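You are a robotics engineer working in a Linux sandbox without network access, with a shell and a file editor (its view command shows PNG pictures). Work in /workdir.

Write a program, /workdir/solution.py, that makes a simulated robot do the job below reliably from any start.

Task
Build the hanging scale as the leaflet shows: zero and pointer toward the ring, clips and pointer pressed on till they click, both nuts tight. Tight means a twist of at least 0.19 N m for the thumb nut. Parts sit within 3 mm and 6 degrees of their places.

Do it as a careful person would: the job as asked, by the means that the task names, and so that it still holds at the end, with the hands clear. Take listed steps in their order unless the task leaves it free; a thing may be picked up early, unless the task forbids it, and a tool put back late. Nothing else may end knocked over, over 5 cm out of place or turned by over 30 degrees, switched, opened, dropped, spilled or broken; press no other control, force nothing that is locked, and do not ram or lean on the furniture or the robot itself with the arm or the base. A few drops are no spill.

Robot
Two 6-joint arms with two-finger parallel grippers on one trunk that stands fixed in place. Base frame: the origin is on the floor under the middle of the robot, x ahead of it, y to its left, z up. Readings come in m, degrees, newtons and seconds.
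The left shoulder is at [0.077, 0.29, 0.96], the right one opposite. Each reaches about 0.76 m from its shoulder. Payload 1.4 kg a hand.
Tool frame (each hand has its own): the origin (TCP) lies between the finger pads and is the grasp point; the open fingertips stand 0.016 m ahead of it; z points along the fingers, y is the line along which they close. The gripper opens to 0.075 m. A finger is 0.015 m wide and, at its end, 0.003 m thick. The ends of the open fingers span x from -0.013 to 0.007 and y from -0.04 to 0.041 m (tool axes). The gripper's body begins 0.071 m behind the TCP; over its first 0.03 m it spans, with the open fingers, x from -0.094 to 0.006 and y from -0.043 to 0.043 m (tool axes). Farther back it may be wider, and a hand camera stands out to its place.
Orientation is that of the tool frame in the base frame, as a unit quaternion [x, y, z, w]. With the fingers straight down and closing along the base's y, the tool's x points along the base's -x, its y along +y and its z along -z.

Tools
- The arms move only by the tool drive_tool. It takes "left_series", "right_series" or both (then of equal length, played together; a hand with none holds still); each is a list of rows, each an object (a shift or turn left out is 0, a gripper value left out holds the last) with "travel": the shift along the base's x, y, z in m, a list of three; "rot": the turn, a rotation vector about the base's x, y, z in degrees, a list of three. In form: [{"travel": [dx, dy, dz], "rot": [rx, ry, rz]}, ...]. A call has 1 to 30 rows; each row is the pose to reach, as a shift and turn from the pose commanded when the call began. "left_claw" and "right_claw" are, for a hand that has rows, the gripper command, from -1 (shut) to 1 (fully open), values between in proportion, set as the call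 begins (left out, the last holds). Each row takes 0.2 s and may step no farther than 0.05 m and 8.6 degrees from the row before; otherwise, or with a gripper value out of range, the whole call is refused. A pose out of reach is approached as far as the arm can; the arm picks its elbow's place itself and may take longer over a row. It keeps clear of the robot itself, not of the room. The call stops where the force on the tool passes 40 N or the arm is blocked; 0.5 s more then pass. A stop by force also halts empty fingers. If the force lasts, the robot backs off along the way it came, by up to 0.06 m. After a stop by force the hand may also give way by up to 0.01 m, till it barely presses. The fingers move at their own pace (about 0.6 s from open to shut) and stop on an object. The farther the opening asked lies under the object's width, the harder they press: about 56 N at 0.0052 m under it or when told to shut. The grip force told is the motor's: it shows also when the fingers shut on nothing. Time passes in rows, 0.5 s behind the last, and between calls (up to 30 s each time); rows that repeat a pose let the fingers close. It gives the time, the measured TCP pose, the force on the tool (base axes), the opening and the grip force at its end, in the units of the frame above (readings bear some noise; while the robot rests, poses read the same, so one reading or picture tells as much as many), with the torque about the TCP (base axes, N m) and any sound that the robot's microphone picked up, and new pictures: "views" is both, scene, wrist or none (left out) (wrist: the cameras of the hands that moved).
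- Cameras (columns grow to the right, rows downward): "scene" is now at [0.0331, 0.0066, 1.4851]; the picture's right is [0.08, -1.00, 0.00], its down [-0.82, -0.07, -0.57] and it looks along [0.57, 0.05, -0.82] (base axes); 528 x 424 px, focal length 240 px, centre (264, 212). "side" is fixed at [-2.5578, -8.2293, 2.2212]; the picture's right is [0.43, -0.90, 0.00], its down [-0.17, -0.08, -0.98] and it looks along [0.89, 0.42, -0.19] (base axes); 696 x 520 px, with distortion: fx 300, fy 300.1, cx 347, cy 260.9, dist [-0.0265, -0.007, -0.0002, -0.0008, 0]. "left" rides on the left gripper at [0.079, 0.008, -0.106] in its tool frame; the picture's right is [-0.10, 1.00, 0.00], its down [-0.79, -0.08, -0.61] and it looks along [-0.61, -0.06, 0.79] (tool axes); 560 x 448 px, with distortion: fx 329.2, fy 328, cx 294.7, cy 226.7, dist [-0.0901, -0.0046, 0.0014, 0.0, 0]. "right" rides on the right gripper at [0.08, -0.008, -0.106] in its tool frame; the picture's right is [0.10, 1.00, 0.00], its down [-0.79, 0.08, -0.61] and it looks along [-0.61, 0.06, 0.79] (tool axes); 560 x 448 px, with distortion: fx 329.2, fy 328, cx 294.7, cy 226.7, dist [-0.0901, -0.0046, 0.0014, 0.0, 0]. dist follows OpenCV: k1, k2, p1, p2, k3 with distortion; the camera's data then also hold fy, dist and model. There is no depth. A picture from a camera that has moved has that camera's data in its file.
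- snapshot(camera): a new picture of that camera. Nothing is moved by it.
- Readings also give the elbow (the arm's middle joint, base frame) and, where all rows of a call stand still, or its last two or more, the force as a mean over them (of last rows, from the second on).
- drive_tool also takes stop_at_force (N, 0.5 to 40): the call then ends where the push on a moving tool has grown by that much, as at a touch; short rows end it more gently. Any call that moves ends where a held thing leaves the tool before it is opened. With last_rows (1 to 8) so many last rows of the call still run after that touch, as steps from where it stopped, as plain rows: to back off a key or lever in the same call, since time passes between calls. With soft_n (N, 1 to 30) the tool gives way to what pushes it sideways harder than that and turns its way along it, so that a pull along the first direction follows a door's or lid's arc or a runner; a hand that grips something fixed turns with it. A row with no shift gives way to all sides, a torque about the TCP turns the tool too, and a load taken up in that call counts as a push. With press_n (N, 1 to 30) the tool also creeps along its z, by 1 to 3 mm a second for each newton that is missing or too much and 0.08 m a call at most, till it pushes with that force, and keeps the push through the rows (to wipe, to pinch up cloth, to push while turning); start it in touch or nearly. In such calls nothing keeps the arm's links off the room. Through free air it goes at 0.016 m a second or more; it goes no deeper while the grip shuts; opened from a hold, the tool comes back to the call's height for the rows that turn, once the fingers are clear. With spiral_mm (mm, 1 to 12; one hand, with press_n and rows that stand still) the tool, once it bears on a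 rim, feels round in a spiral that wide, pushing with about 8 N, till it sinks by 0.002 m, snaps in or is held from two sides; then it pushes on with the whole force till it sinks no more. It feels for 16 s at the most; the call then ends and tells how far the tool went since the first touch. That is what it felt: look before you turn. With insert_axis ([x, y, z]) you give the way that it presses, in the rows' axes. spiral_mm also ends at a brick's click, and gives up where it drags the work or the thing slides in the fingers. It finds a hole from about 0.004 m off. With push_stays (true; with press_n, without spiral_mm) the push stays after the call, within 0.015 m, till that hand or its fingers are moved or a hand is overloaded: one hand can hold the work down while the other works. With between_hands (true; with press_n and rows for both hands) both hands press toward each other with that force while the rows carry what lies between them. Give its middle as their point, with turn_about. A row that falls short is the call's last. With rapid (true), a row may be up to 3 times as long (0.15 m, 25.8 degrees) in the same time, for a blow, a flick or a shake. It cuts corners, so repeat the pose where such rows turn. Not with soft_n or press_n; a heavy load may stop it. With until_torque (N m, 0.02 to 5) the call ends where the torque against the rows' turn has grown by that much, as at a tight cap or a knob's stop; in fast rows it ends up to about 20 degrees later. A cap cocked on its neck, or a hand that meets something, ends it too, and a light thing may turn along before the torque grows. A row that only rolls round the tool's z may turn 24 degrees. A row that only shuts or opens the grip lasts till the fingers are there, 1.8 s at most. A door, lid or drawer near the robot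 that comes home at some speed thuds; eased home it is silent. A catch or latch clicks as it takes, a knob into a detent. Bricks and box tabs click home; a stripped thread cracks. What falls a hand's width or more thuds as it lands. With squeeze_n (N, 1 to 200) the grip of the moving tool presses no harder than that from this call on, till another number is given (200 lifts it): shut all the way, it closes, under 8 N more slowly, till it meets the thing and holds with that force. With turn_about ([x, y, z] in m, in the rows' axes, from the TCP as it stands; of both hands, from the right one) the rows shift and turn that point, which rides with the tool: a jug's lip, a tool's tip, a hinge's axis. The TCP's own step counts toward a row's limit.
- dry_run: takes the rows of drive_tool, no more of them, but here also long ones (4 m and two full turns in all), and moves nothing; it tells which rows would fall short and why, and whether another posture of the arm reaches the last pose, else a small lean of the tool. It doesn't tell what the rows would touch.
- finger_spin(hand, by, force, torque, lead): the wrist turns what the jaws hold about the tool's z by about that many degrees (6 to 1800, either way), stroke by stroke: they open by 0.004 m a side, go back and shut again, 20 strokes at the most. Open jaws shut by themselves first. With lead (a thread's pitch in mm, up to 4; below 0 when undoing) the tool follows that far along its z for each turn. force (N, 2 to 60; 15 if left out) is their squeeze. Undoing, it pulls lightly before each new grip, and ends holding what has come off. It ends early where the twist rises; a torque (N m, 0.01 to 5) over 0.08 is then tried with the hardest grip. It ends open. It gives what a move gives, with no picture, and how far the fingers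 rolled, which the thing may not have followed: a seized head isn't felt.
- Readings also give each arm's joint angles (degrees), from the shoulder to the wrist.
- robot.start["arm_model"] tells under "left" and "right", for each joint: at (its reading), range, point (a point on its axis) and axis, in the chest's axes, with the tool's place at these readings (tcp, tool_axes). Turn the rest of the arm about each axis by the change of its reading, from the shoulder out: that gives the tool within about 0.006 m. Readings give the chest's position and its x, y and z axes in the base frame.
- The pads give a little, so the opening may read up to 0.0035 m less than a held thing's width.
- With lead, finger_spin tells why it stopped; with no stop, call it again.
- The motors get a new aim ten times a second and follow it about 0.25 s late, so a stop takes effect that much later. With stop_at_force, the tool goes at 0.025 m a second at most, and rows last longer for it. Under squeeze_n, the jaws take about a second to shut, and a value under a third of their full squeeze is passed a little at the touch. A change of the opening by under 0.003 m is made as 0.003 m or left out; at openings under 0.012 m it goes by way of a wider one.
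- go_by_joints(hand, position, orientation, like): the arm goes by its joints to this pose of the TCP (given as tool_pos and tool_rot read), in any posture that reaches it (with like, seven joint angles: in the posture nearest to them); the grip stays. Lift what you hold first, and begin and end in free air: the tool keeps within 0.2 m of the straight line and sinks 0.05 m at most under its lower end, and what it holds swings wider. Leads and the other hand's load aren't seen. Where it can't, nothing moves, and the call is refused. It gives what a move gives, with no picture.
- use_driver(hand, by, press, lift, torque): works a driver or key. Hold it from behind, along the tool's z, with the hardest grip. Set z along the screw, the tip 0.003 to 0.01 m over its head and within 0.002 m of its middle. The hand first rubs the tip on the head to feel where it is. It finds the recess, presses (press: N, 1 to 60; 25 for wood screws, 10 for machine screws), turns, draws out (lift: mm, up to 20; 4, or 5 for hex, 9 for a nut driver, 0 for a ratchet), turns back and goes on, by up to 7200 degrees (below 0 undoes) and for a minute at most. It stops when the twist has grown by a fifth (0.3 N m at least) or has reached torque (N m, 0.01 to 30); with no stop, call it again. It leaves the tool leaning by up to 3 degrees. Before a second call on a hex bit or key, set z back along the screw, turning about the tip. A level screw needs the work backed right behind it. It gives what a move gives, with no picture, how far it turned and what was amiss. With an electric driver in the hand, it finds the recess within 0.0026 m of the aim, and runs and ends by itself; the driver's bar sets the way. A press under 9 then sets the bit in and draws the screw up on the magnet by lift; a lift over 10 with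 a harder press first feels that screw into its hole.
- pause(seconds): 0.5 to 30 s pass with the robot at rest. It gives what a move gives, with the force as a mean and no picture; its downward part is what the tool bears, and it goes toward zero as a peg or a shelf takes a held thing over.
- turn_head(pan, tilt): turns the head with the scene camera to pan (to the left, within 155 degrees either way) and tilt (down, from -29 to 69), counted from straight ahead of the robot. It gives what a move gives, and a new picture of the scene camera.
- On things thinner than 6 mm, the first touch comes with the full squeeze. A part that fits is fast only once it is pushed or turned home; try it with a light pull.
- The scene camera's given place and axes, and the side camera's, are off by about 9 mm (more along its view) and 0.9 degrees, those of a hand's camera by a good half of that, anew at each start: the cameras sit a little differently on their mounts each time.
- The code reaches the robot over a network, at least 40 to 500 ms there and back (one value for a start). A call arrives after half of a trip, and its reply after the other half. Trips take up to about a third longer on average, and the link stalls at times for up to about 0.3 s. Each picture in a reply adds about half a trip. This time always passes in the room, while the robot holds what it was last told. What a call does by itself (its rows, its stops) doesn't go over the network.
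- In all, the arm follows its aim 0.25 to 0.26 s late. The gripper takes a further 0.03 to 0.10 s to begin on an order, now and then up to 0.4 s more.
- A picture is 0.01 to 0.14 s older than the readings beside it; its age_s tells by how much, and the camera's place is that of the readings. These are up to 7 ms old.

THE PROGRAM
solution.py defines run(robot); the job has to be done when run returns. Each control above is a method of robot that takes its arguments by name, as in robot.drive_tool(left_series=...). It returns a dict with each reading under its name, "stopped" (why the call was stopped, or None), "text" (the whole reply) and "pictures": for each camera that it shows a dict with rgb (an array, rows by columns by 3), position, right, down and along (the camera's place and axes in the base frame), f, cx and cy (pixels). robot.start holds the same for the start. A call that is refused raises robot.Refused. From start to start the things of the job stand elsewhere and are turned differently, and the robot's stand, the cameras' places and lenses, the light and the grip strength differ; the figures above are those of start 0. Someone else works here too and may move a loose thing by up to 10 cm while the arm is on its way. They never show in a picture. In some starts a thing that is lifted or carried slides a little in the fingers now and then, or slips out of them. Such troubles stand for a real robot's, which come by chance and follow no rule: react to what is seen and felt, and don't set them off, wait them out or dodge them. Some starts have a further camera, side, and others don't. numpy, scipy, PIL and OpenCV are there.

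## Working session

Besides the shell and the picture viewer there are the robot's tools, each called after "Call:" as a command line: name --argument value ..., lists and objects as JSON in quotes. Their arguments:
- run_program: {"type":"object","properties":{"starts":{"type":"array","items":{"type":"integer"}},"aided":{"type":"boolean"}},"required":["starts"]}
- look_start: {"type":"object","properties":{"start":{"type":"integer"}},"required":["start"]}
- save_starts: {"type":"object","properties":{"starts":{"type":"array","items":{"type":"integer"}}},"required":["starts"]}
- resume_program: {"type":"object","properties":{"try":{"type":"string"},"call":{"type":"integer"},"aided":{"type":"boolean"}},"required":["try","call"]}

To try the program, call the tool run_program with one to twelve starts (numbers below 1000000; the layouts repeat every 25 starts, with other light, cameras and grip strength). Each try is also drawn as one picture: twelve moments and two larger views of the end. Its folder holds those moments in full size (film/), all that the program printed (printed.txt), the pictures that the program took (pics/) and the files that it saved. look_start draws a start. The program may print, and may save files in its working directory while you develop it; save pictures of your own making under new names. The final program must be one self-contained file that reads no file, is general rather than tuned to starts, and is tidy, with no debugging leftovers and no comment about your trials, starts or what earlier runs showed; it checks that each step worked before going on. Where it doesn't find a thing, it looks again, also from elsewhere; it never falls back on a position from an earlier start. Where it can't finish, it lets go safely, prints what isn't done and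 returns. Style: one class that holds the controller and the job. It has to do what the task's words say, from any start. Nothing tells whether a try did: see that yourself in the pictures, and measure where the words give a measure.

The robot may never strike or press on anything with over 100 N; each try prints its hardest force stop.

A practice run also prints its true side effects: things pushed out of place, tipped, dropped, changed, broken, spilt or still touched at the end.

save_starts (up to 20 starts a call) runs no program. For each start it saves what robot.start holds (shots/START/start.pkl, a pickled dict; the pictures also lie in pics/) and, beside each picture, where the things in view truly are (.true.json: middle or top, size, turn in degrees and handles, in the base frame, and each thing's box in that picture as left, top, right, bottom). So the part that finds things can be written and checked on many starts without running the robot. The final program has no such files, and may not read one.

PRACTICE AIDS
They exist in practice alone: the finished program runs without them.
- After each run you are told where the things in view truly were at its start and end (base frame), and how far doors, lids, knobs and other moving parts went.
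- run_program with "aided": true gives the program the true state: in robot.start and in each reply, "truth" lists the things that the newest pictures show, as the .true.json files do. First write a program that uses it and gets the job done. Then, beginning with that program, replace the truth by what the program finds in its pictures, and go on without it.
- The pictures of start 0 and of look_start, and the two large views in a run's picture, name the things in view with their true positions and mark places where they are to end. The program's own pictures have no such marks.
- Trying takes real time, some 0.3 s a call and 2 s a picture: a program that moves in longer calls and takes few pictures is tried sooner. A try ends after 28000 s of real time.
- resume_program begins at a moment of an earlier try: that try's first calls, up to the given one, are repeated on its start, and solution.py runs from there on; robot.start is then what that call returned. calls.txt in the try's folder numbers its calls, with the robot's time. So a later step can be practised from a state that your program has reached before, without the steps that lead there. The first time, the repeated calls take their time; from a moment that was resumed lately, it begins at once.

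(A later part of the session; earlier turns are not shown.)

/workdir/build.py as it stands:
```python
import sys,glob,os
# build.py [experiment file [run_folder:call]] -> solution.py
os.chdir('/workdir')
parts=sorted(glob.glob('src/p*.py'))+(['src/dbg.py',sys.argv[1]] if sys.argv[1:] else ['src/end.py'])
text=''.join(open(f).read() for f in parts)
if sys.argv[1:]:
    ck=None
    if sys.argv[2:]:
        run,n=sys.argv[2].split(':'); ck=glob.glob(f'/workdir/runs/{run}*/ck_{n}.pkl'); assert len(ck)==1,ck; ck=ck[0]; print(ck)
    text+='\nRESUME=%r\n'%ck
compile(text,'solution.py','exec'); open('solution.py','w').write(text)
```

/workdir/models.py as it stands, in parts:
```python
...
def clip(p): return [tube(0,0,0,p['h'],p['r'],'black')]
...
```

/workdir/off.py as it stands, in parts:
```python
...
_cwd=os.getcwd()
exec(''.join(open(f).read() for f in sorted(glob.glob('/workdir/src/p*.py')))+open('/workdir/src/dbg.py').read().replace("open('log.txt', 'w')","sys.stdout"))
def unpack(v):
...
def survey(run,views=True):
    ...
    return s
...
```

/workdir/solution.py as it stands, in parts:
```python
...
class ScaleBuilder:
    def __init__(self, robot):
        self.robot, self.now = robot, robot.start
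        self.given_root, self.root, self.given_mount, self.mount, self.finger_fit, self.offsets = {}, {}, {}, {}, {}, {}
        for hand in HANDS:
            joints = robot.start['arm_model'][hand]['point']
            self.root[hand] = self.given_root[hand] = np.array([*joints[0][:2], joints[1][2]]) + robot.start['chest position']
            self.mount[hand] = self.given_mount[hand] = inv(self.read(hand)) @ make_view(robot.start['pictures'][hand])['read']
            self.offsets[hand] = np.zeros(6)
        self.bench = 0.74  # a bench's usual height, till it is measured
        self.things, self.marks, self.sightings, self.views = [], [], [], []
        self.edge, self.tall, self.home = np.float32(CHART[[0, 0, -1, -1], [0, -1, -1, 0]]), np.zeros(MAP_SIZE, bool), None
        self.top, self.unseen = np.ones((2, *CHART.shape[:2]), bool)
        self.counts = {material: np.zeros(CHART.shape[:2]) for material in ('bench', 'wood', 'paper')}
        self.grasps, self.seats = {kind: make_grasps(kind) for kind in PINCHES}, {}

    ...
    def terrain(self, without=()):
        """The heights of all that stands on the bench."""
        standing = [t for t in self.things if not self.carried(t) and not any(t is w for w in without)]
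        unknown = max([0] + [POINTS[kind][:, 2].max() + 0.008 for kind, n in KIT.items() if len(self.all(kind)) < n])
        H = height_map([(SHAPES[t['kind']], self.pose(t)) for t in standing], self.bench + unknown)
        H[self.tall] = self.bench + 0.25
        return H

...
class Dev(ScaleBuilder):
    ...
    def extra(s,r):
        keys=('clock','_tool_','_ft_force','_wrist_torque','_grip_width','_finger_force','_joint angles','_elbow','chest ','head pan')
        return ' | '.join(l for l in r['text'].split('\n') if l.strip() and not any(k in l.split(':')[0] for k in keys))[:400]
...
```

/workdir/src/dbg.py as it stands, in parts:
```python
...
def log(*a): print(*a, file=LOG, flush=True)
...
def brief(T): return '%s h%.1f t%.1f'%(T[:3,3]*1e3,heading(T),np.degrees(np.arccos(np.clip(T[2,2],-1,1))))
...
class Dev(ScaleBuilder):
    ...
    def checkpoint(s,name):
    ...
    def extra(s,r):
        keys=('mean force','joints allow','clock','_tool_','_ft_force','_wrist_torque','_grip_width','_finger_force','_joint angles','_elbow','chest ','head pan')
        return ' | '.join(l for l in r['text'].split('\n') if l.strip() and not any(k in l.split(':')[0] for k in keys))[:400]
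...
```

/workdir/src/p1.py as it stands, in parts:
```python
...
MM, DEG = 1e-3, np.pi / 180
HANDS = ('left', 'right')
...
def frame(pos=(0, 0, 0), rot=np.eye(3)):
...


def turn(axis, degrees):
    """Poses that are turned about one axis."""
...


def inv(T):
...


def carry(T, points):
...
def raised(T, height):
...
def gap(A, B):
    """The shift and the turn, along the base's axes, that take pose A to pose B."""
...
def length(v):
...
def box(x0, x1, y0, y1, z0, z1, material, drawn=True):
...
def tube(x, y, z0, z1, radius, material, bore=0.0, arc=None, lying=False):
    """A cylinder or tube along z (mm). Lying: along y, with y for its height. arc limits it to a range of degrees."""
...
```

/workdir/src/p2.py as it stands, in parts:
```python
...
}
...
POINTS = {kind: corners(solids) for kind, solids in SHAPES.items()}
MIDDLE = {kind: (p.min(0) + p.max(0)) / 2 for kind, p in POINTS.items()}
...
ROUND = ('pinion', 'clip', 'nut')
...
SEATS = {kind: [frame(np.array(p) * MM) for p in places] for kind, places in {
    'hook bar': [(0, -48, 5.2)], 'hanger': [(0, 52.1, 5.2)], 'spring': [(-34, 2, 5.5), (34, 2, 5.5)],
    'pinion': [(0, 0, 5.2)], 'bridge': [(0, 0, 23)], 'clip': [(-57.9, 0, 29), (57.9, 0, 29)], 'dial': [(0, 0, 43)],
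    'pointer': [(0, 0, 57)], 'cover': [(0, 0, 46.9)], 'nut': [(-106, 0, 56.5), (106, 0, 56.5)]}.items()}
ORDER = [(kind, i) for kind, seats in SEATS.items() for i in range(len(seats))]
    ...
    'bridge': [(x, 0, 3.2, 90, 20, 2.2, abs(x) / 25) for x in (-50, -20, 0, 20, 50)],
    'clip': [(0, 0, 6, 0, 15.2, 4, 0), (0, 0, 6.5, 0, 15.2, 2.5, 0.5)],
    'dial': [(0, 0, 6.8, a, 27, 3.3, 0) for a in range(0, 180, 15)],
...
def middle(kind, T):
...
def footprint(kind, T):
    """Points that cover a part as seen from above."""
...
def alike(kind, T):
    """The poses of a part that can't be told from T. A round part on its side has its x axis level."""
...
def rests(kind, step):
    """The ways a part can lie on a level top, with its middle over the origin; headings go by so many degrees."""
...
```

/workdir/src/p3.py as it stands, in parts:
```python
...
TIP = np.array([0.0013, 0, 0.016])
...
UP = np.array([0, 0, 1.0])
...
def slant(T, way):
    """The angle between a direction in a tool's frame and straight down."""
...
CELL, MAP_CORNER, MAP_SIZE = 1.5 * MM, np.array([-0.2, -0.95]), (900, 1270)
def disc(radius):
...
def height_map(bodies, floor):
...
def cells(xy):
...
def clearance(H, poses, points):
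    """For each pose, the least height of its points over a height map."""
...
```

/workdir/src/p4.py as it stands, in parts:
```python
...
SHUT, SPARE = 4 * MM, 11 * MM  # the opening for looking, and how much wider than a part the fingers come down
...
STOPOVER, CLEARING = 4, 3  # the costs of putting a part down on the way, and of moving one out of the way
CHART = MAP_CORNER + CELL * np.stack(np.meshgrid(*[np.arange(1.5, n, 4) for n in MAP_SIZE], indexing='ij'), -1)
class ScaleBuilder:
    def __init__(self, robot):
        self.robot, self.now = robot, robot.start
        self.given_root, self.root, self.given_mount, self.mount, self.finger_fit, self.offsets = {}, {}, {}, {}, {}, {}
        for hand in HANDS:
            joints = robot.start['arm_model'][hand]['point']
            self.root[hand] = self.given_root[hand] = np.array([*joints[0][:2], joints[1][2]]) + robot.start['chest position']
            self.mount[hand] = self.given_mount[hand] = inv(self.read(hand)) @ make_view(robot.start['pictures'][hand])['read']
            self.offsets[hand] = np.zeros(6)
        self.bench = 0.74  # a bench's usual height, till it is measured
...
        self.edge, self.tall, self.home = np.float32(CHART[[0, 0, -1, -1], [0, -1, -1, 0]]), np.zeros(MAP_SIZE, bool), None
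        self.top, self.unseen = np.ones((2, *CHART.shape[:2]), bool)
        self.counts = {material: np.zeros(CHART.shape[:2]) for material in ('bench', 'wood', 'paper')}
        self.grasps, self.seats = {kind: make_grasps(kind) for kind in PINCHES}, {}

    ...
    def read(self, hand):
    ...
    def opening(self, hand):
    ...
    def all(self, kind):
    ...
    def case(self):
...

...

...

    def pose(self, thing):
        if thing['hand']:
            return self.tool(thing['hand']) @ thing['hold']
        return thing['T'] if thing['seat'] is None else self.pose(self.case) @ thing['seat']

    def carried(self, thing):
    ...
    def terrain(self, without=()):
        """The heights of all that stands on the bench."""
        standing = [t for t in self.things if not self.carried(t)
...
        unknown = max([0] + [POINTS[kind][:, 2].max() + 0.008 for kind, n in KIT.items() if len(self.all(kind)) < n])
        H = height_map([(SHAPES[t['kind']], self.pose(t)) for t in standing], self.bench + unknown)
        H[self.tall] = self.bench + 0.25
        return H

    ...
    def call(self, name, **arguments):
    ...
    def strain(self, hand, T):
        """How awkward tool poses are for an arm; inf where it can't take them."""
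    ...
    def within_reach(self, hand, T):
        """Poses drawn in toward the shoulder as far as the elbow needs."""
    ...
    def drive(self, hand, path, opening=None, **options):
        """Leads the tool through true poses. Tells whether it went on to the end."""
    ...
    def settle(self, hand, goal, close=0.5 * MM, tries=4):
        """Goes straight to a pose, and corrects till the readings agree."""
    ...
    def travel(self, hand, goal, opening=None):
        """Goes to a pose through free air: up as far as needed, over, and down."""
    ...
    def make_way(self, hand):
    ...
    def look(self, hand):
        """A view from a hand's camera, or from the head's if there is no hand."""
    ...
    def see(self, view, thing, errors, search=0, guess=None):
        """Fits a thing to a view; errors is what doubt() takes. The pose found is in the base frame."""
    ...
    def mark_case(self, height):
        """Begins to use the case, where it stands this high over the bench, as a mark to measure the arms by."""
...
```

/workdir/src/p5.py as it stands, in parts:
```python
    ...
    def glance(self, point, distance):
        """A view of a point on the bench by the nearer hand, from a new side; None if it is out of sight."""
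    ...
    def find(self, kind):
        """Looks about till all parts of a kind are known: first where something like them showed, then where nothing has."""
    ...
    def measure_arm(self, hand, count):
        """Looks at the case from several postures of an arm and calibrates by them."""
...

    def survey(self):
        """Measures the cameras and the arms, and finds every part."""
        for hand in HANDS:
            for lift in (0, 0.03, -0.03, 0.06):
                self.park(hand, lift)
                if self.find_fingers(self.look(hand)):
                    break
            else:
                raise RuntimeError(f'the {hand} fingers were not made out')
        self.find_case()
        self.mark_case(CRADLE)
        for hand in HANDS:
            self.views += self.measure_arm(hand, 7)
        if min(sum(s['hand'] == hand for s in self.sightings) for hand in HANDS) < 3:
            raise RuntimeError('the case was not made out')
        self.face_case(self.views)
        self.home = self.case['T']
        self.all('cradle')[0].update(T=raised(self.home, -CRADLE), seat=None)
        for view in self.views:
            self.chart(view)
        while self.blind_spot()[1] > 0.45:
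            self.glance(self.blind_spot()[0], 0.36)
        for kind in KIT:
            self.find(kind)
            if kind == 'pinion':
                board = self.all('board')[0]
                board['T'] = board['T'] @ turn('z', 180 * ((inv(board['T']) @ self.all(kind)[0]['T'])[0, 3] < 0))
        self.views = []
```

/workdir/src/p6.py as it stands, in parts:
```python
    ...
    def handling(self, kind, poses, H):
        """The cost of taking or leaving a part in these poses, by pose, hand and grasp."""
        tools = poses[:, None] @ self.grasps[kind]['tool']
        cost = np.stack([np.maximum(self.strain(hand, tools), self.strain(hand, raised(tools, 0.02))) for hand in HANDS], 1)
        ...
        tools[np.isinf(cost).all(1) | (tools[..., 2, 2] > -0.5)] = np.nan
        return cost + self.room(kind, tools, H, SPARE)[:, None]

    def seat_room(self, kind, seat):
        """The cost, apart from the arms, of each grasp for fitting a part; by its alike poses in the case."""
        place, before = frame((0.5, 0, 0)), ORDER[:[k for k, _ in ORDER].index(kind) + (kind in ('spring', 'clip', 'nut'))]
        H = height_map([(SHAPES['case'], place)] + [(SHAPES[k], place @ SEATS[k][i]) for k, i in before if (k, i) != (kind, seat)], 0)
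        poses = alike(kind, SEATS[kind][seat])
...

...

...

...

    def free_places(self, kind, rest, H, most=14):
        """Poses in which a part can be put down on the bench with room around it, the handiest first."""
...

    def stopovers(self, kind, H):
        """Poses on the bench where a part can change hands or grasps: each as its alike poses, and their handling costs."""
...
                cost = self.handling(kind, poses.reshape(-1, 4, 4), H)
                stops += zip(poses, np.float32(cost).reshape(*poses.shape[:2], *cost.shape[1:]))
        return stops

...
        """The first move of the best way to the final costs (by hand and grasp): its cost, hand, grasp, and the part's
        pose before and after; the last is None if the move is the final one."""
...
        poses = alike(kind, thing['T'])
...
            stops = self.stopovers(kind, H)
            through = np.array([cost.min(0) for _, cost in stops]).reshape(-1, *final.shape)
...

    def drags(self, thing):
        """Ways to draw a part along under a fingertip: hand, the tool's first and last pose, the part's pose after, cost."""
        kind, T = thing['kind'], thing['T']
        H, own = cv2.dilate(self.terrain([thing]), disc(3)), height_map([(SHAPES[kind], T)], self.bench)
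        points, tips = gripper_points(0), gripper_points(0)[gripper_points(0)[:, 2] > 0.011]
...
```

```bash
cd /workdir
python - <<'E'
import re
p='/workdir/src/p6.py'; s=open(p).read()
a=s.index("    def free_places(")
b=s.index("    def drags(")
s=s[:a]+'''    def inward(self):
        """For each square of the chart, how far it lies from the bench's edge."""
        return cv2.distanceTransform(np.uint8(self.top), cv2.DIST_L2, 3) * 4 * CELL

    def reaches(self, xy):
        return np.array([length(xy - self.root[hand][:2]) for hand in HANDS])

    def free_places(self, kind, rest, H, most=14):
        """Poses in which a part can be put down on the bench with room around it, the handiest first."""
        inward, room = self.inward(), cv2.distanceTransform(np.uint8(H[::4, ::4] < self.bench + MM), cv2.DIST_L2, 3) * 4 * CELL
        grid = CHART[::4, ::4][(inward[::4, ::4] > 0.045) & (self.reaches(CHART[::4, ::4]).min(0) < 0.58)]
        i, j = np.array(cells(grid[:, None] + footprint(kind, rest))) // 4
        free = (room[i, j].min(1) > 0.014) & (inward[i, j].min(1) > 0.02)
        merit = np.minimum(room[i, j].min(1), 0.06) - 0.25 * np.abs(self.reaches(grid).min(0) - 0.4)
        picked = np.zeros((0, 2))
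        for xy in grid[free][np.argsort(-merit[free])]:
            if len(picked) < most and (length(picked - xy) > 0.06).all():
                picked = np.vstack([picked, xy])
        return frame(np.c_[picked, np.full(len(picked), self.bench)]) @ rest

    def stopovers(self, kind, H):
        """Poses on the bench where a part can change hands or grasps: each as its alike poses, and their handling costs."""
        H, stops = cv2.dilate(np.maximum(H, height_map([(SITE, self.site)], 0)), disc(2)), []
        for rest in rests(kind, 30)[:1 if kind == 'pinion' else None]:
            poses = np.array([alike(kind, T) for T in self.free_places(kind, rest, H)])
            if len(poses):
                cost = self.handling(kind, poses.reshape(-1, 4, 4), H)
                stops += zip(poses, np.float32(cost).reshape(*poses.shape[:2], *cost.shape[1:]))
        return stops

    def route(self, thing, final, direct=True):
        """The first move of the best way to the final costs (by hand and grasp): its cost, hand, grasp, and the part's
        pose before and after; the last is None if the move is the final one."""
        kind, H = thing['kind'], self.terrain([thing])
        poses = alike(kind, thing['T'])
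        first, via, straight = self.handling(kind, poses, H), final + np.inf, final + (0 if direct else np.inf)
        if kind != 'case' and (first + straight).min() > first.min() + final.min() + STOPOVER:
            stops = self.stopovers(kind, H)
            through = np.array([cost.min(0) for _, cost in stops]).reshape(-1, *final.shape)
            for _ in range(3 if kind in ROUND else 2):
                rest = (through + np.minimum(final, via)).min((1, 2)) + STOPOVER
                via = (through + rest[:, None, None]).min(0, initial=np.inf)
        total = first + np.minimum(straight, via)
        i, hand, grasp = np.unravel_index(total.argmin(), total.shape)
        goal = None
        if via[hand, grasp] < straight[hand, grasp]:
            goals, costs = stops[(through[:, hand, grasp] + rest).argmin()]
            goal = goals[costs[:, hand, grasp].argmin()]
        return total.min(), HANDS[hand], grasp, poses[i], goal

    def in_the_way(self, thing, spots):
        """Whether a loose part lies too near to the scale, for each of some poses of the case."""
        x, y = np.abs((inv(spots) @ np.pad(footprint(thing['kind'], thing['T']), ((0, 0), (0, 2)), constant_values=1).T)[:, :2]).swapaxes(0, 1)
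        return ((np.hypot(x, y) < 0.108) | (x < 0.03) & (y < 0.152) | (y < 0.032) & (x < 0.138)).any(1)

    def work_spot(self, steps):
        """The pose of the case on the bench that suits these steps best."""
        loose = self.loose()
        H = self.terrain(loose + [self.case])
        grid = CHART[::2, ::4][self.inward()[::2, ::4] > 0.06]
        grid = grid[(self.reaches(grid).min(0) < 0.52) & (self.reaches(grid).max(0) < 0.7)]
        spots = (frame(np.c_[grid, np.full(len(grid), self.bench)])[:, None] @ turn('z', np.arange(0, 360, 15))).reshape(-1, 4, 4)
        shape = np.vstack([POINTS['case']] + [carry(SEATS[kind][0], POINTS[kind]) for kind in ('hook bar', 'hanger')])
        spots = spots[clearance(cv2.dilate(H, disc(5)), spots, shape[length(shape[:, :2]) > 0.084] + 0.5 * MM * UP) > 0]
        cost = CLEARING * sum((self.in_the_way(thing, spots) for thing in loose), np.zeros(len(spots)))
        for kind, seat in steps:
            takes = [self.handling(kind, alike(kind, t['T']), H).min(0) for t in loose if t['kind'] == kind]
            take = takes[seat % len(takes)]
            take = np.minimum(take - min(take.min(), 99), STOPOVER + 2)
            for n in range(0, len(spots), 100):
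                seating = (self.seating(kind, seat, spots[n:n + 100]) + take).min((1, 2, 3))
                cost[n:n + 100] += np.minimum(seating, 12 if kind == 'nut' and len(steps) > 2 else 99)
        best = np.argsort(cost)[:400]
        cost = cost[best] + (self.handling('case', self.case['T'][None], H) + self.handling('case', spots[best], H)).min((1, 2))
        if not np.isfinite(cost.min(initial=np.inf)):
            raise RuntimeError('there is no place to work at')
        return spots[best[cost.argmin()]]

'''+s[b:]
s=s.replace("before = frame((0.5, 0, 0)), ORDER","before = frame((0.5, 0, 0)), ORDER")
open(p,'w').write(s)

p='/workdir/src/p2.py'; s=open(p).read()
s=s.replace("POINTS = {kind: corners","SITE = [tube(0, 0, 0, 50, 105, 'blue'), box(-135, 135, -25, 25, 0, 70, 'blue'), box(-25, 25, -150, 150, 0, 20, 'blue')]\nPOINTS = {kind: corners")
open(p,'w').write(s)

p='/workdir/src/p4.py'; s=open(p).read()
s=s.replace('''    def pose(self, thing):''','''    def loose(self):
        return [thing for thing in self.things if thing['kind'] in SEATS and thing['seat'] is None]

    def forget(self, thing):
        self.things = [t for t in self.things if t is not thing]

    def pose(self, thing):''')
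s=s.replace('''        standing = [t for t in self.things if not self.carried(t) and not any(t is w for w in without)]
''','''        standing = [t for t in self.things if not self.carried(t)
                    and not any(t is w or w['kind'] == 'case' and t['seat'] is not None for w in without)]
''')
s=s.replace("        self.things, self.marks, self.sightings, self.views = [], [], [], []\n","        self.things, self.marks, self.sightings, self.views, self.site = [], [], [], [], None\n")
open(p,'w').write(s)
p='/workdir/src/dbg.py'; s=open(p).read()
s=s.replace("keys=('clock',","keys=('mean force','joints allow','clock',")
open(p,'w').write(s)
E
cat > src/p7.py <<'E'

    # ------------------------------------------------------------ taking, putting and drawing things

    def grip(self, hand, opening):
        self.drive(hand, [self.tool(hand)] * 2, opening)

    def lift(self, hand, height):
        self.settle(hand, raised(self.tool(hand), height), 2 * MM, 2)

    def lower(self, hand, goal, beyond):
        """Goes slowly down to a pose and tries to go beyond, so as to bear lightly on what it meets. Gives the height left."""
        end = raised(goal, -beyond)
        self.drive(hand, self.within_reach(hand, np.array([*self.straight(self.tool(hand), end, 0.004), end])))
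        return self.tool(hand)[2, 3] - goal[2, 3]

    def seek(self, thing):
        """Takes a close look at a loose part, and searches for it if it is no longer there."""
        kind = thing['kind']
        self.forget(thing)
        self.glance(middle(kind, thing['T']), 0.19 + 0.4 * np.ptp(POINTS[kind], axis=0).max())
        self.find(kind)
        thing.update(self.things[-1])
        self.things[-1], self.views = thing, []

    def spy(self, hand, thing, errors, search):
        """Corrects the pose of a thing on the bench by a picture from where the hand is. Tells whether it showed."""
        found = self.see(self.look(hand), thing, errors, search)
        if found['share'] > 0.55:
            poses = alike(thing['kind'], found['T'])
            thing['T'] = poses[length(gap(poses, thing['T'])[:, 3:]).argmin()]
        return found['share'] > 0.55

    def check_hold(self, thing, view, errors=(2, 2, 4, 3)):
        """Corrects how a thing sits in the fingers by a view. Tells whether it is still there."""
        hand = thing['hand']
        found = self.see(view, thing, errors)
        if found['share'] < 0.75:
            pivot = self.tool(hand) @ frame(TIP - 3 * MM * UP)
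            tries = [self.see(view, thing, (3, 3, 6, 4), 12, T) for T in pivot @ turn('y', [0, 8, -8, 18, -18]) @ inv(pivot) @ self.pose(thing)]
            found = max([found] + tries, key=lambda found: found['share'])
        if found['share'] > 0.45:
            thing['hold'] = inv(self.tool(hand)) @ found['T']
        return found['share'] > 0.45 and self.opening(hand) > 0.7 * MM

    def take(self, thing, hand, grasp):
        """Picks a thing up. Tells whether it is in the hand; if not, its place has been looked at anew."""
        kind = thing['kind']
        G, width = self.grasps[kind]['tool'][grasp], self.grasps[kind]['width'][grasp]
        self.make_way(hand)
        self.travel(hand, raised(thing['T'] @ G, 0.035), width + SPARE)
        if not self.spy(hand, thing, (8, 6, 8, 6) if kind == 'bridge' else (8, 2, 1, 5), 30):
            self.seek(thing)
            return False
        if np.isinf(self.handling(kind, thing['T'][None], self.terrain([thing]))[0, HANDS.index(hand), grasp]):
            return False
        self.settle(hand, raised(thing['T'] @ G, 0.016), MM, 2)
        self.spy(hand, thing, (2, 1.5, 1, 2), 8)
        self.settle(hand, raised(thing['T'] @ G, 0.014), MM, 2)
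        left = self.lower(hand, thing['T'] @ G, (1.5 if kind in ROUND else 4) * MM)
        if left < 3.5 * MM:
            self.grip(hand, 0)
            if -4.5 * MM < self.opening(hand) - width < 2 * MM:
                thing.update(hand=hand, hold=inv(self.tool(hand)) @ thing['T'])
                self.lift(hand, 0.03)
                if self.check_hold(thing, self.look(hand)):
                    return True
                self.lower(hand, thing['T'] @ G, 0)
                thing.update(hand=None)
        self.grip(hand, width + SPARE)
        self.lift(hand, 0.04)
        self.seek(thing)
        return False

    def let_go(self, thing, spare=7 * MM):
        hand = thing['hand']
        thing.update(T=self.pose(thing), hand=None)
        self.grip(hand, max(self.opening(hand) + spare, 13 * MM))

    def put(self, thing, grasp, goal):
        """Puts what a hand holds down on the bench."""
        hand, kind = thing['hand'], thing['kind']
        tool = goal @ self.grasps[kind]['tool'][grasp]
        lowest = carry(tool @ thing['hold'], POINTS[kind])[:, 2].min()
        self.travel(hand, raised(tool, 0.015 + max(self.bench - lowest, 0)))
        if kind in ROUND and self.check_hold(thing, self.look(hand)) and np.isfinite(self.strain(hand, goal @ inv(thing['hold']))):
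            tool = goal @ inv(thing['hold'])
            self.settle(hand, raised(tool, 0.012), MM, 2)
        self.lower(hand, tool, 4 * MM)
        self.let_go(thing, SPARE)
        thing['T'] = goal
        self.lift(hand, 0.035)
        if not self.spy(hand, thing, (6, 2, 1, 5), 20):
            self.seek(thing)

    def draw_near(self, thing):
        """Draws a part that can't be gripped where it lies to a better place, under a fingertip."""
        kind, H = thing['kind'], self.terrain([thing])
        ways = list(self.drags(thing))
        if not ways:
            raise RuntimeError(f'the {kind} is out of reach')
        hand, first, last, after, _ = min(ways, key=lambda way: way[4] + min(
            self.handling(kind, alike(kind, way[3])[::3], H).min(), 50 * self.reaches(middle(kind, way[3])[:2]).min()))
        before = thing['T']
        self.make_way(hand)
        self.travel(hand, raised(first, 0.025), 0)
        if self.spy(hand, thing, (8, 2, 1, 5), 30):
            shift = frame(middle(kind, thing['T']) - middle(kind, before))
            self.settle(hand, self.within_reach(hand, raised(shift @ first, 0.008)), MM, 2)
            self.drive(hand, [self.tool(hand)] * 8, press_n=5, insert_axis=[0, 0, -1])
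            start = self.tool(hand)
            self.drive(hand, self.straight(start, frame(last[:3, 3] - first[:3, 3]) @ start, 0.008), press_n=5, insert_axis=[0, 0, -1])
            self.lift(hand, 0.03)
            thing['T'] = after
        self.seek(thing)

    def fetch(self, thing, final, direct=True):
        """Gets a thing into a hand, in a grasp whose final cost is low, and gives that grasp. Not direct: puts it aside."""
        for _ in range(14):
            cost, hand, grasp, pose, goal = self.route(thing, final, direct)
            if np.isinf(cost):
                self.draw_near(thing)
                continue
            thing['T'] = pose
            if self.take(thing, hand, grasp):
                if goal is not None:
                    self.put(thing, grasp, goal)
                if goal is None or not direct:
                    return grasp
        raise RuntimeError(f"the {thing['kind']} could not be picked up")

    def move_case(self, steps):
        """Clears a place on the bench where the arms can do these steps, and stands the case there."""
        self.site = self.work_spot(steps)
        while way := [thing for thing in self.loose() if self.in_the_way(thing, self.site[None])[0]]:
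            self.fetch(way[0], np.minimum(self.seating(way[0]['kind'], 0, self.site[None])[0].min(0), 20), False)
        grasp = self.fetch(self.case, self.handling('case', self.site[None], self.terrain([self.case]))[0])
        self.put(self.case, grasp, self.site)
        self.mark_case(0)
        for hand in HANDS:
            self.measure_arm(hand, 3)
        self.site = self.case['T']
E
cat >> src/dbg.py <<'E'
def traced(name,show):
    def f(s,*a,**k):
        log('>',name,*show(s,*a,**k),'[call %d]'%s.robot.n); s.tag=name; t=time.process_time()
        r=getattr(ScaleBuilder,name)(s,*a,**k)
        if name=='route': log('<route %.1f'%r[0],r[1],r[2],'tilt %.0f'%slant(r[3]@s.grasps[a[0]['kind']]['tool'][r[2]],UP),'from',brief(r[3]),'to',None if r[4] is None else brief(r[4]),'cpu %.1f'%(time.process_time()-t))
        elif name=='work_spot': log('<spot',brief(r))
        elif name=='lower': log('<left %.1f'%(r*1e3),'Fz',s.now[a[0]+'_ft_force'][2])
        elif name=='grip': log('<w %.1f'%(1e3*s.opening(a[0])))
        elif name in('take','fit_part','insert'): log('<',name,r)
        return r
    setattr(Dev,name,f)
for n in('seek','take','put','draw_near','route'): traced(n,lambda s,t,*a,**k:(t['kind'],))
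for n in('work_spot','move_case'): traced(n,lambda s,*a,**k:())
def quiet(name,show):
    def f(s,*a,**k):
        r=getattr(ScaleBuilder,name)(s,*a,**k); log('  '+name,show(s,r,*a)); return r
    setattr(Dev,name,f)
quiet('lower',lambda s,r,h,*a:'left %.1f Fz %.1f'%(r*1e3,s.now[h+'_ft_force'][2]))
quiet('grip',lambda s,r,h,*a:'w %.1f'%(1e3*s.opening(h)))
E
cat > exp/move.py <<'E'
def experiment(s):
    s.move_case(ORDER); s.checkpoint('moved')
E
cat > t.py <<'E'
exec(open('/workdir/off.py').read())
for run in (0,14,23,18):
    s=survey('016_start%d'%run,False); t=time.time()
    s.site=s.work_spot(ORDER); print(run,brief(s.site),round(time.time()-t,1),[t['kind'] for t in s.loose() if s.in_the_way(t,s.site[None])[0]])
    for th in s.loose():
        t=time.time(); k=th['kind']; r=s.route(th,np.minimum(s.seating(k,0,s.site[None])[0].min(0),99),not s.in_the_way(th,s.site[None])[0])
        print('  ',k,'%.1f'%r[0],r[1],'tilt %.0f'%slant(r[3]@s.grasps[k]['tool'][r[2]],UP),brief(r[3]),'->',None if r[4] is None else brief(r[4]),'%.1fs'%(time.time()-t))
import resource; print(resource.getrusage(0).ru_maxrss//1024)
E
python t.py
```

```text
0 [390.3  12.3 739.3] h-135.0 t0.0 5.9 ['spring', 'nut']
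   pinion 0.0 left tilt 0 [468.7 297.5 745.2] h0.0 t0.2 -> None 0.0s
   cover inf left tilt 1 [713.  448.  735.4] h54.2 t1.2 -> None 0.0s
   dial 7.2 right tilt 37 [ 677.3 -313.2  735.9] h174.4 t0.8 -> [ 450.2 -491.7  739.3] h120.0 t0.0 0.5s
   hook bar 6.4 right tilt 31 [ 601.1 -104.5  740.2] h-84.9 t0.6 -> [ 498.2 -240.6  739.3] h0.0 t0.0 0.6s
   hanger 2.8 right tilt 0 [ 425.4 -168.8  739. ] h169.0 t0.0 -> None 0.0s
   bridge 0.0 left tilt 1 [459.  441.1 745.4] h87.5 t0.8 -> None 0.0s
   spring 5.7 left tilt 8 [443.4  46.6 738.8] h-1.0 t0.6 -> [450.2 228.3 739.3] h120.0 t0.0 0.2s
   spring inf left tilt 37 [731.7  84.6 739.2] h119.4 t0.2 -> None 0.0s
   pointer 0.0 right tilt 0 [ 442.8 -352.2  739. ] h-114.6 t0.3 -> None 0.0s
   nut 10.5 left tilt 7 [362.5 199.3 751.6] h40.0 t89.8 -> [392.5 604.  752. ] h-120.0 t90.0 0.4s
   nut 10.6 left tilt 0 [383.4  41.5 750.6] h36.0 t89.5 -> [392.5 604.  752. ] h-120.0 t90.0 0.4s
   clip 0.0 left tilt 0 [356.2 333.  739.8] h0.0 t0.0 -> None 0.0s
   clip 0.2 left tilt 0 [464.8 583.3 739.1] h-135.0 t0.1 -> None 0.0s
14 [ 498.2 -155.7  739.7] h-165.0 t0.0 1.9 ['spring']
   pinion 5.5 left tilt 22 [570.3 194.6 744.3] h90.0 t0.4 -> [474.2  36.3 739.7] h0.0 t0.0 0.1s
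   cover inf left tilt 1 [778.7 416.4 736.9] h76.6 t1.2 -> None 0.0s
   dial 103.2 right tilt 50 [ 738.4 -429.3  739.7] h-88.4 t0.6 -> None 0.1s
   hook bar 12.6 right tilt 37 [ 715.5 -203.5  738.9] h-79.6 t0.7 -> [ 555.9 -449.3  739.7] h-120.0 t0.0 0.2s
   hanger 5.5 right tilt 7 [ 591.7 -377.3  739.9] h15.0 t1.0 -> None 0.0s
   bridge 10.3 left tilt 16 [566.8 313.  747. ] h95.6 t16.8 -> [474.2  84.3 739.7] h90.0 t0.0 0.1s
   spring 2.4 right tilt 0 [ 493.8 -324.   740.4] h9.7 t0.1 -> None 0.0s
   spring 6.4 right tilt 15 [ 502.7 -162.1  739.4] h2.4 t0.2 -> [ 498.2 -467.7  739.8] h-30.0 t0.0 0.1s
   pointer 2.2 right tilt 7 [ 541.8 -517.5  739.2] h119.2 t0.8 -> None 0.0s
   nut 99.0 left tilt 14 [519.9 519.2 753.1] h119.3 t89.3 -> None 0.0s
   nut 99.0 left tilt 23 [528.9  28.2 752.2] h25.6 t90.9 -> None 0.0s
   clip 6.1 left tilt 22 [529.9 110.7 739.6] h120.0 t0.3 -> [474.2  36.3 739.7] h0.0 t0.0 0.5s
   clip 6.1 left tilt 15 [468.5 321.2 740.4] h60.0 t0.0 -> [474.2  36.3 739.7] h30.0 t0.0 0.5s
23 [390.3  36.3 739.6] h-150.0 t0.0 7.7 ['spring']
   pinion 0.0 left tilt 0 [465.9 347.6 749.9] h-0.0 t0.1 -> None 0.0s
   cover inf left tilt 1 [785.6 484.3 739.3] h150.8 t0.7 -> None 0.0s
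   dial 8.8 right tilt 44 [ 748.9 -302.9  736.7] h47.7 t0.9 -> [ 570.2 -251.7  739.6] h0.0 t0.0 0.4s
   hook bar 5.4 right tilt 15 [ 610.5 -112.1  739.4] h84.3 t0.4 -> None 0.6s
   hanger 3.5 right tilt 2 [ 429.2 -167.6  738.9] h-163.1 t1.8 -> None 0.0s
   bridge 0.0 left tilt 11 [445.7 466.3 761.4] h102.5 t11.4 -> None 0.0s
   spring 1.5 left tilt 0 [425.8 195.9 738.8] h140.5 t0.1 -> None 0.0s
   spring 5.5 left tilt 15 [433.7  -1.  737.8] h164.4 t0.5 -> [402.3 252.3 739.7] h-30.0 t0.0 0.2s
   pointer 0.1 right tilt 0 [ 469.6 -354.2  739.1] h-100.2 t0.2 -> None 0.0s
   nut 11.8 left tilt 23 [576.1 403.4 752. ] h121.6 t89.5 -> [392.5 652.  752.3] h-120.0 t90.0 0.4s
   nut 8.9 left tilt 46 [584.8 313.  751.7] h29.9 t91.1 -> [378.3 660.2 739.7] h-105.0 t0.0 0.4s
   clip 0.4 left tilt 8 [514.6 359.8 740.2] h90.0 t0.1 -> None 0.0s
   clip 99.0 left tilt 23 [365.3 382.9 751.7] h69.3 t180.0 -> None 0.6s
18 [342.2  36.3 739. ] h-135.0 t0.0 9.3 ['pointer']
   pinion 0.0 left tilt 1 [417.6 398.3 749.6] h15.0 t0.7 -> None 0.0s
   cover 9.1 left tilt 45 [692.5 605.9 740.1] h166.5 t0.2 -> [378.3 780.3 739. ] h-120.0 t0.0 0.1s
   dial inf left tilt 36 [ 616.3 -238.8  733.2] h-93.6 t1.3 -> None 0.0s
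   hook bar 8.3 right tilt 29 [601.7 -22.1 738.1] h88.4 t1.0 -> [ 359.8 -237.4  739. ] h-150.0 t0.0 0.5s
   hanger 2.7 right tilt 0 [ 376.4 -340.2  739.8] h-135.7 t0.4 -> None 0.0s
   bridge 0.0 left tilt 2 [422.7 540.3 750. ] h87.6 t2.2 -> None 0.0s
   spring 1.5 left tilt 0 [368.1 284.7 738. ] h12.3 t0.2 -> None 0.0s
   spring 1.5 right tilt 0 [ 389.8 -165.8  737.7] h41.3 t0.1 -> None 0.0s
   pointer 4.0 right tilt 14 [362.3 -37.8 739.2] h11.0 t0.6 -> [ 498.2 -296.8  739. ] h0.0 t0.0 0.7s
   nut 9.1 left tilt 48 [519.6 358.  751.9] h8.2 t92.7 -> [330.2 708.2 739. ] h-105.0 t0.0 0.3s
   nut 8.0 left tilt 37 [381.8 503.3 762.9] h-169.3 t89.2 -> [330.2 708.2 739. ] h75.0 t0.0 0.3s
   clip 13.7 left tilt 8 [316.1 551.3 746.3] h88.0 t90.5 -> [335.8 708.2 746.6] h-90.0 t90.0 0.5s
   clip 6.3 left tilt 30 [652.6 235.7 738.6] h105.0 t0.1 -> [330.2 708.2 739. ] h90.0 t0.0 0.6s
219
```

```bash
cd /workdir && python - <<'E'
p='/workdir/src/p2.py'; s=open(p).read()
s=s.replace("'clip': [(0, 0, 6, 0, 15.2, 4, 0), (0, 0, 6.5, 0, 15.2, 2.5, 0.5)],","'clip': [(0, 0, 5.6, 0, 15.2, 4, 0), (0, 0, 6.7, 0, 15.2, 2.5, 0.5), (0, 0, 4.5, 0, 15.2, 2.5, 0.7)],")
open(p,'w').write(s)
p='/workdir/src/p6.py'; s=open(p).read()
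s=s.replace('''        poses = alike(kind, thing['T'])
        first, via''','''        poses = alike(kind, self.resting(thing))
        first, via''')
s=s.replace("takes = [self.handling(kind, alike(kind, t['T']), H)","takes = [self.handling(kind, alike(kind, self.resting(t)), H)")
s=s.replace("kind, T = thing['kind'], thing['T']\n        H, own","kind, T = thing['kind'], self.resting(thing)\n        H, own")
s=s.replace("self.handling('case', self.case['T'][None], H)","self.handling('case', self.resting(self.case)[None], H)")
s=s.replace('''    def inward(self):''','''    def resting(self, thing):
        """A thing's pose, raised if it was seen lower than the bench."""
        return raised(thing['T'], max(0, self.bench - carry(thing['T'], POINTS[thing['kind']])[:, 2].min()))

    def inward(self):''')
s=s.replace('''        inward, room = self.inward(), cv2.distanceTransform(np.uint8(H[::4, ::4] < self.bench + MM), cv2.DIST_L2, 3) * 4 * CELL
''','''        bare = np.uint8(self.bare & (H[cells(CHART)] < self.bench + MM))
        inward, room = self.inward(), cv2.distanceTransform(bare, cv2.DIST_L2, 3) * 4 * CELL
''')
s=s.replace("- 0.25 * np.abs(self.reaches(grid).min(0) - 0.4)","- 0.25 * np.abs(self.reaches(grid).min(0) - 0.4) - 0.3 * (np.abs(grid[:, 1]) - 0.45).clip(0)")
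s=s.replace("        return cost + self.room(kind, tools, H, SPARE)[:, None]","        cost += (np.abs(poses[:, None, None, 1, 3]) - 0.45).clip(0) / 0.1\n        return cost + self.room(kind, tools, H, SPARE)[:, None]")
s=s.replace("self.handling(kind, poses, H), final + np.inf","self.handling(kind, poses, H), final + np.inf")
open(p,'w').write(s)
p='/workdir/src/p5.py'; s=open(p).read()
s=s.replace('''        self.views = []
''','''        self.views = []
        self.note_bare()
''')
s=s.replace('''    def survey(self):''','''    def note_bare(self):
        """Notes where nothing but the job's things is on the bench."""
        ours = cv2.dilate(np.uint8(self.terrain()[cells(CHART)] > self.bench + MM), disc(4))
        self.bare = cv2.morphologyEx(ours | (self.counts['bench'] > 0.5) | ~self.top, cv2.MORPH_CLOSE, disc(2)) > 0

    def survey(self):''')
open(p,'w').write(s)
p='/workdir/src/p7.py'; s=open(p).read()
s=s.replace("self.handling(kind, thing['T'][None], self.terrain([thing]))","self.handling(kind, self.resting(thing)[None], self.terrain([thing]))")
open(p,'w').write(s)
E
sed -i 's/^def experiment(s):/def experiment(s):\n    s.note_bare()/' exp/move.py
sed -i 's/t=time.time()$/t=time.time(); s.note_bare()/; s/(0,14,23,18)/(23,18)/' t.py; python t.py | grep -v -e spring -e hanger -e pinion; python build.py exp/move.py 017_start0:73
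```

```text
   cover inf left tilt 1 [785.6 484.3 740.6] h150.8 t0.7 -> None 0.0s
   dial 8.8 right tilt 44 [ 748.9 -302.9  740.8] h47.7 t0.9 -> [ 570.2 -251.7  739.6] h30.0 t0.0 0.3s
   hook bar 5.4 right tilt 15 [ 610.5 -112.1  739.9] h84.3 t0.4 -> None 0.5s
   bridge 0.2 left tilt 11 [445.7 466.3 761.4] h102.5 t11.4 -> None 0.0s
   pointer 0.0 right tilt 0 [ 469.6 -354.2  739.9] h-100.2 t0.2 -> None 0.0s
   nut 14.3 left tilt 23 [576.1 403.4 752.2] h121.6 t89.5 -> [418.  -93.5 752.3] h30.0 t90.0 0.4s
   nut 10.0 left tilt 46 [584.8 313.  753. ] h29.9 t91.1 -> [ 426.2 -107.7  739.7] h-75.0 t0.0 0.4s
   clip 0.4 left tilt 8 [514.6 359.8 740.2] h90.0 t0.1 -> None 0.0s
   clip 17.8 left tilt 37 [365.3 382.9 751.7] h-80.7 t180.0 -> [ 375.5 -294.9  747.2] h30.0 t90.0 0.8s
18 [342.2  12.3 739. ] h-30.0 t0.0 10.6 ['pointer']
   cover 11.5 left tilt 45 [692.5 605.9 740.1] h166.5 t0.2 -> [594.2 468.3 739. ] h150.0 t0.0 0.1s
   dial 1.8 right tilt 22 [ 616.3 -238.8  740.9] h-93.6 t1.3 -> None 0.0s
   hook bar 7.7 right tilt 30 [601.7 -22.1 739.7] h88.4 t1.0 -> [ 498.2 -336.6  739. ] h0.0 t0.0 0.5s
   bridge 0.9 left tilt 2 [422.7 540.3 750. ] h87.6 t2.2 -> None 0.0s
   pointer 4.0 left tilt 7 [362.3 -37.8 739.3] h11.0 t0.6 -> [330.2 255.2 739. ] h0.0 t0.0 0.8s
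   nut 9.8 left tilt 48 [519.6 358.  753.2] h8.2 t92.7 -> [330.2 180.3 739. ] h-165.0 t0.0 0.4s
   nut 8.4 left tilt 37 [381.8 503.3 762.9] h-169.3 t89.2 -> [330.2 180.3 739. ] h0.0 t0.0 0.4s
   clip 16.4 left tilt 8 [316.1 551.3 746.7] h88.0 t90.5 -> [573.  439.4 746.6] h-150.0 t90.0 0.8s
   clip 6.2 left tilt 30 [652.6 235.7 739. ] h105.0 t0.1 -> [330.2 180.3 739. ] h-15.0 t0.0 0.8s
220
/workdir/runs/017_start0/ck_73.pkl
```

Call:
resume_program --try "runs/017_start0" --call 73 --aided true

```text
start 0: the program ran to its end; ended at 306 s after 61 calls; force stops 0; side effects: none; picture: runs/019_start0/film.png
truly, at the start (base frame, m): ring hanger middle [0.416, -0.203, 0.748], turned 169.0 degrees; hook bar middle [0.584, -0.107, 0.748], turned -85.0 degrees; coil spring middle [0.441, 0.048, 0.746], turned -1.0 degrees; coil spring middle [0.728, 0.085, 0.746], turned 120.0 degrees; brass pinion middle [0.47, 0.295, 0.778], turned -90.0 degrees; bearing bridge middle [0.456, 0.444, 0.76], turned -92.0 degrees; scale dial middle [0.685, -0.309, 0.745], turned 174.0 degrees; glazed cover middle [0.717, 0.446, 0.755], turned 55.0 degrees; scale pointer middle [0.468, -0.356, 0.746], turned -115.0 degrees; push clip middle [0.358, 0.332, 0.746], turned -82.0 degrees; thumb nut middle [0.372, 0.186, 0.753], turned 129.0 degrees; push clip middle [0.47, 0.582, 0.746], turned -164.0 degrees; thumb nut middle [0.392, 0.029, 0.753], turned 124.0 degrees; scale case middle [0.575, 0.1, 0.791], turned -90.0 degrees
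truly, at the end (base frame, m): ring hanger middle [0.416, -0.203, 0.748], turned 169.0 degrees; hook bar middle [0.584, -0.107, 0.748], turned -85.0 degrees; coil spring middle [0.428, 0.228, 0.746], turned 90.0 degrees; scale dial middle [0.685, -0.309, 0.745], turned 174.0 degrees; glazed cover middle [0.717, 0.446, 0.755], turned 55.0 degrees; scale pointer middle [0.468, -0.356, 0.746], turned -115.0 degrees; thumb nut middle [0.372, 0.186, 0.753], turned 129.0 degrees; thumb nut middle [0.404, -0.11, 0.756], turned -73.0 degrees; scale case middle [0.415, 0.038, 0.782], turned -146.0 degrees
ERR KeyError('case')
14 views, clock 305 calls 134 cpu 8 MB 157
```

```bash
cd /workdir && ls runs | tail -1; cut -c1-250 runs/019*/log.txt
```

```text
019_start0
> move_case [call 73]
> work_spot [call 73]
<spot [402.3  36.3 739.1] h-150.0 t0.0
> route spring [call 73]
<route 5.7 left 32 tilt 8 from [444.1  48.1 739.3] h-0.8 t0.3 to [426.2 228.3 739.2] h90.0 t0.0 cpu 0.2
> take spring [call 73]
  see #76 left spring 0.91 181 [-0.  -1.2 -0.5 -0.   0.2  0.3]
  see #78 left spring 0.91 197 [-0.3 -0.1 -0.   0.1  0.2 -0. ]
  lower left -0.6 Fz 7.1
  grip w 11.8
  see #84 left spring 0.85 149 [-0.2 -0.5  0.5  0.3  0.7 -0.4]
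< take True
> put spring [call 84]
  lower left -2.3 Fz 7.6
  grip w 22.7
  see #91 left spring 0.96 192 [ 0.6 -1.1 -0.2 -0.1  0.1 -0.4]
> route nut [call 91]
<route 8.4 right 19 tilt 52 from [383.5  41.8 751.6] h-144.1 t89.5 to [ 402.3 -107.7  739.1] h15.0 t0.0 cpu 0.4
> take nut [call 91]
  see #95 right nut 0.66 59 [-6.1  7.4 -2.8  0.4  0.3 -0.7]
  see #98 right nut 0.84 71 [ 1.4 -2.1  2.7 -0.5 -0.4  0.7]
  lower left 0.3 Fz 2.5
  grip w 24.8
  see #104 right nut 0.94 72 [-0.4 -0.2  0.3 -1.2  0.9 -0.8]
< take True
> put nut [call 104]
  see #107 right nut 1.0 74 [-0.1 -0.4  3.4  0.5 -0.6 -1.3]
  lower left -0.9 Fz 6.0
  grip w 35.7
  see #114 right nut 1.0 47 [-0.2 -1.5  2.1  0.1 -0.   0. ]
> route case [call 114]
<route 0.0 left 134 tilt 15 from [577.6 100.  757.1] h-89.8 t0.0 to None cpu 0.0
> take case [call 114]
  see #117 left case 0.72 688 [-2.2  0.5 -1.1 -0.1  0.3 -0.2]
  see #119 left case 0.64 556 [ 0.1  0.  -0.3  0.1 -0.1  0.1]
  lower left -3.7 Fz 2.8
  grip w 3.5
  see #125 left case 0.55 436 [ 0.3  2.3 -1.  -0.4  0.7  1.5]
  see #125 left case 0.55 438 [ 0.3  2.3 -1.1 -0.4  0.7  1.5]
  see #125 left case 0.61 432 [ 0.6  2.4 -0.2 -0.8  1.6  1.7]
  see #125 left case 0.23 156 [ 1.   2.7  8.   3.7 -3.3  1.2]
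  see #125 left case 0.17 106 [ -2.9  -3.9   5.3 -13.9   7.3   3. ]
  see #125 left case 0.15 129 [ 2.9  7.   2.9 17.8 -7.8 -2.2]
< take True
> put case [call 125]
  lower left 2.5 Fz 14.5
  grip w 14.5
  see #131 left case 0.17 176 [ 7.9 -2.7  8.3 -1.  -0.8  1.6]
> seek case [call 131]
Traceback (most recent call last):
  File "solution.py", line 1538, in run
    try: experiment(s)
         ~~~~~~~~~~^^^
  File "solution.py", line 1562, in experiment
    s.move_case(ORDER); s.checkpoint('moved')
    ~~~~~~~~~~~^^^^^^^
  File "solution.py", line 1544, in f
    r=getattr(ScaleBuilder,name)(s,*a,**k)
  File "solution.py", line 1474, in move_case
    self.put(self.case, grasp, self.site)
    ~~~~~~~~^^^^^^^^^^^^^^^^^^^^^^^^^^^^^
  File "solution.py", line 1544, in f
    r=getattr(ScaleBuilder,name)(s,*a,**k)
  File "solution.py", line 1430, in put
    self.seek(thing)
    ~~~~~~~~~^^^^^^^
  File "solution.py", line 1544, in f
    r=getattr(ScaleBuilder,name)(s,*a,**k)
  File "solution.py", line 1358, in seek
    self.find(kind)
    ~~~~~~~~~^^^^^^
  File "solution.py", line 1080, in find
    while len(self.all(kind)) < KIT[kind]:
                                ~~~^^^^^^
KeyError: 'case'
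```

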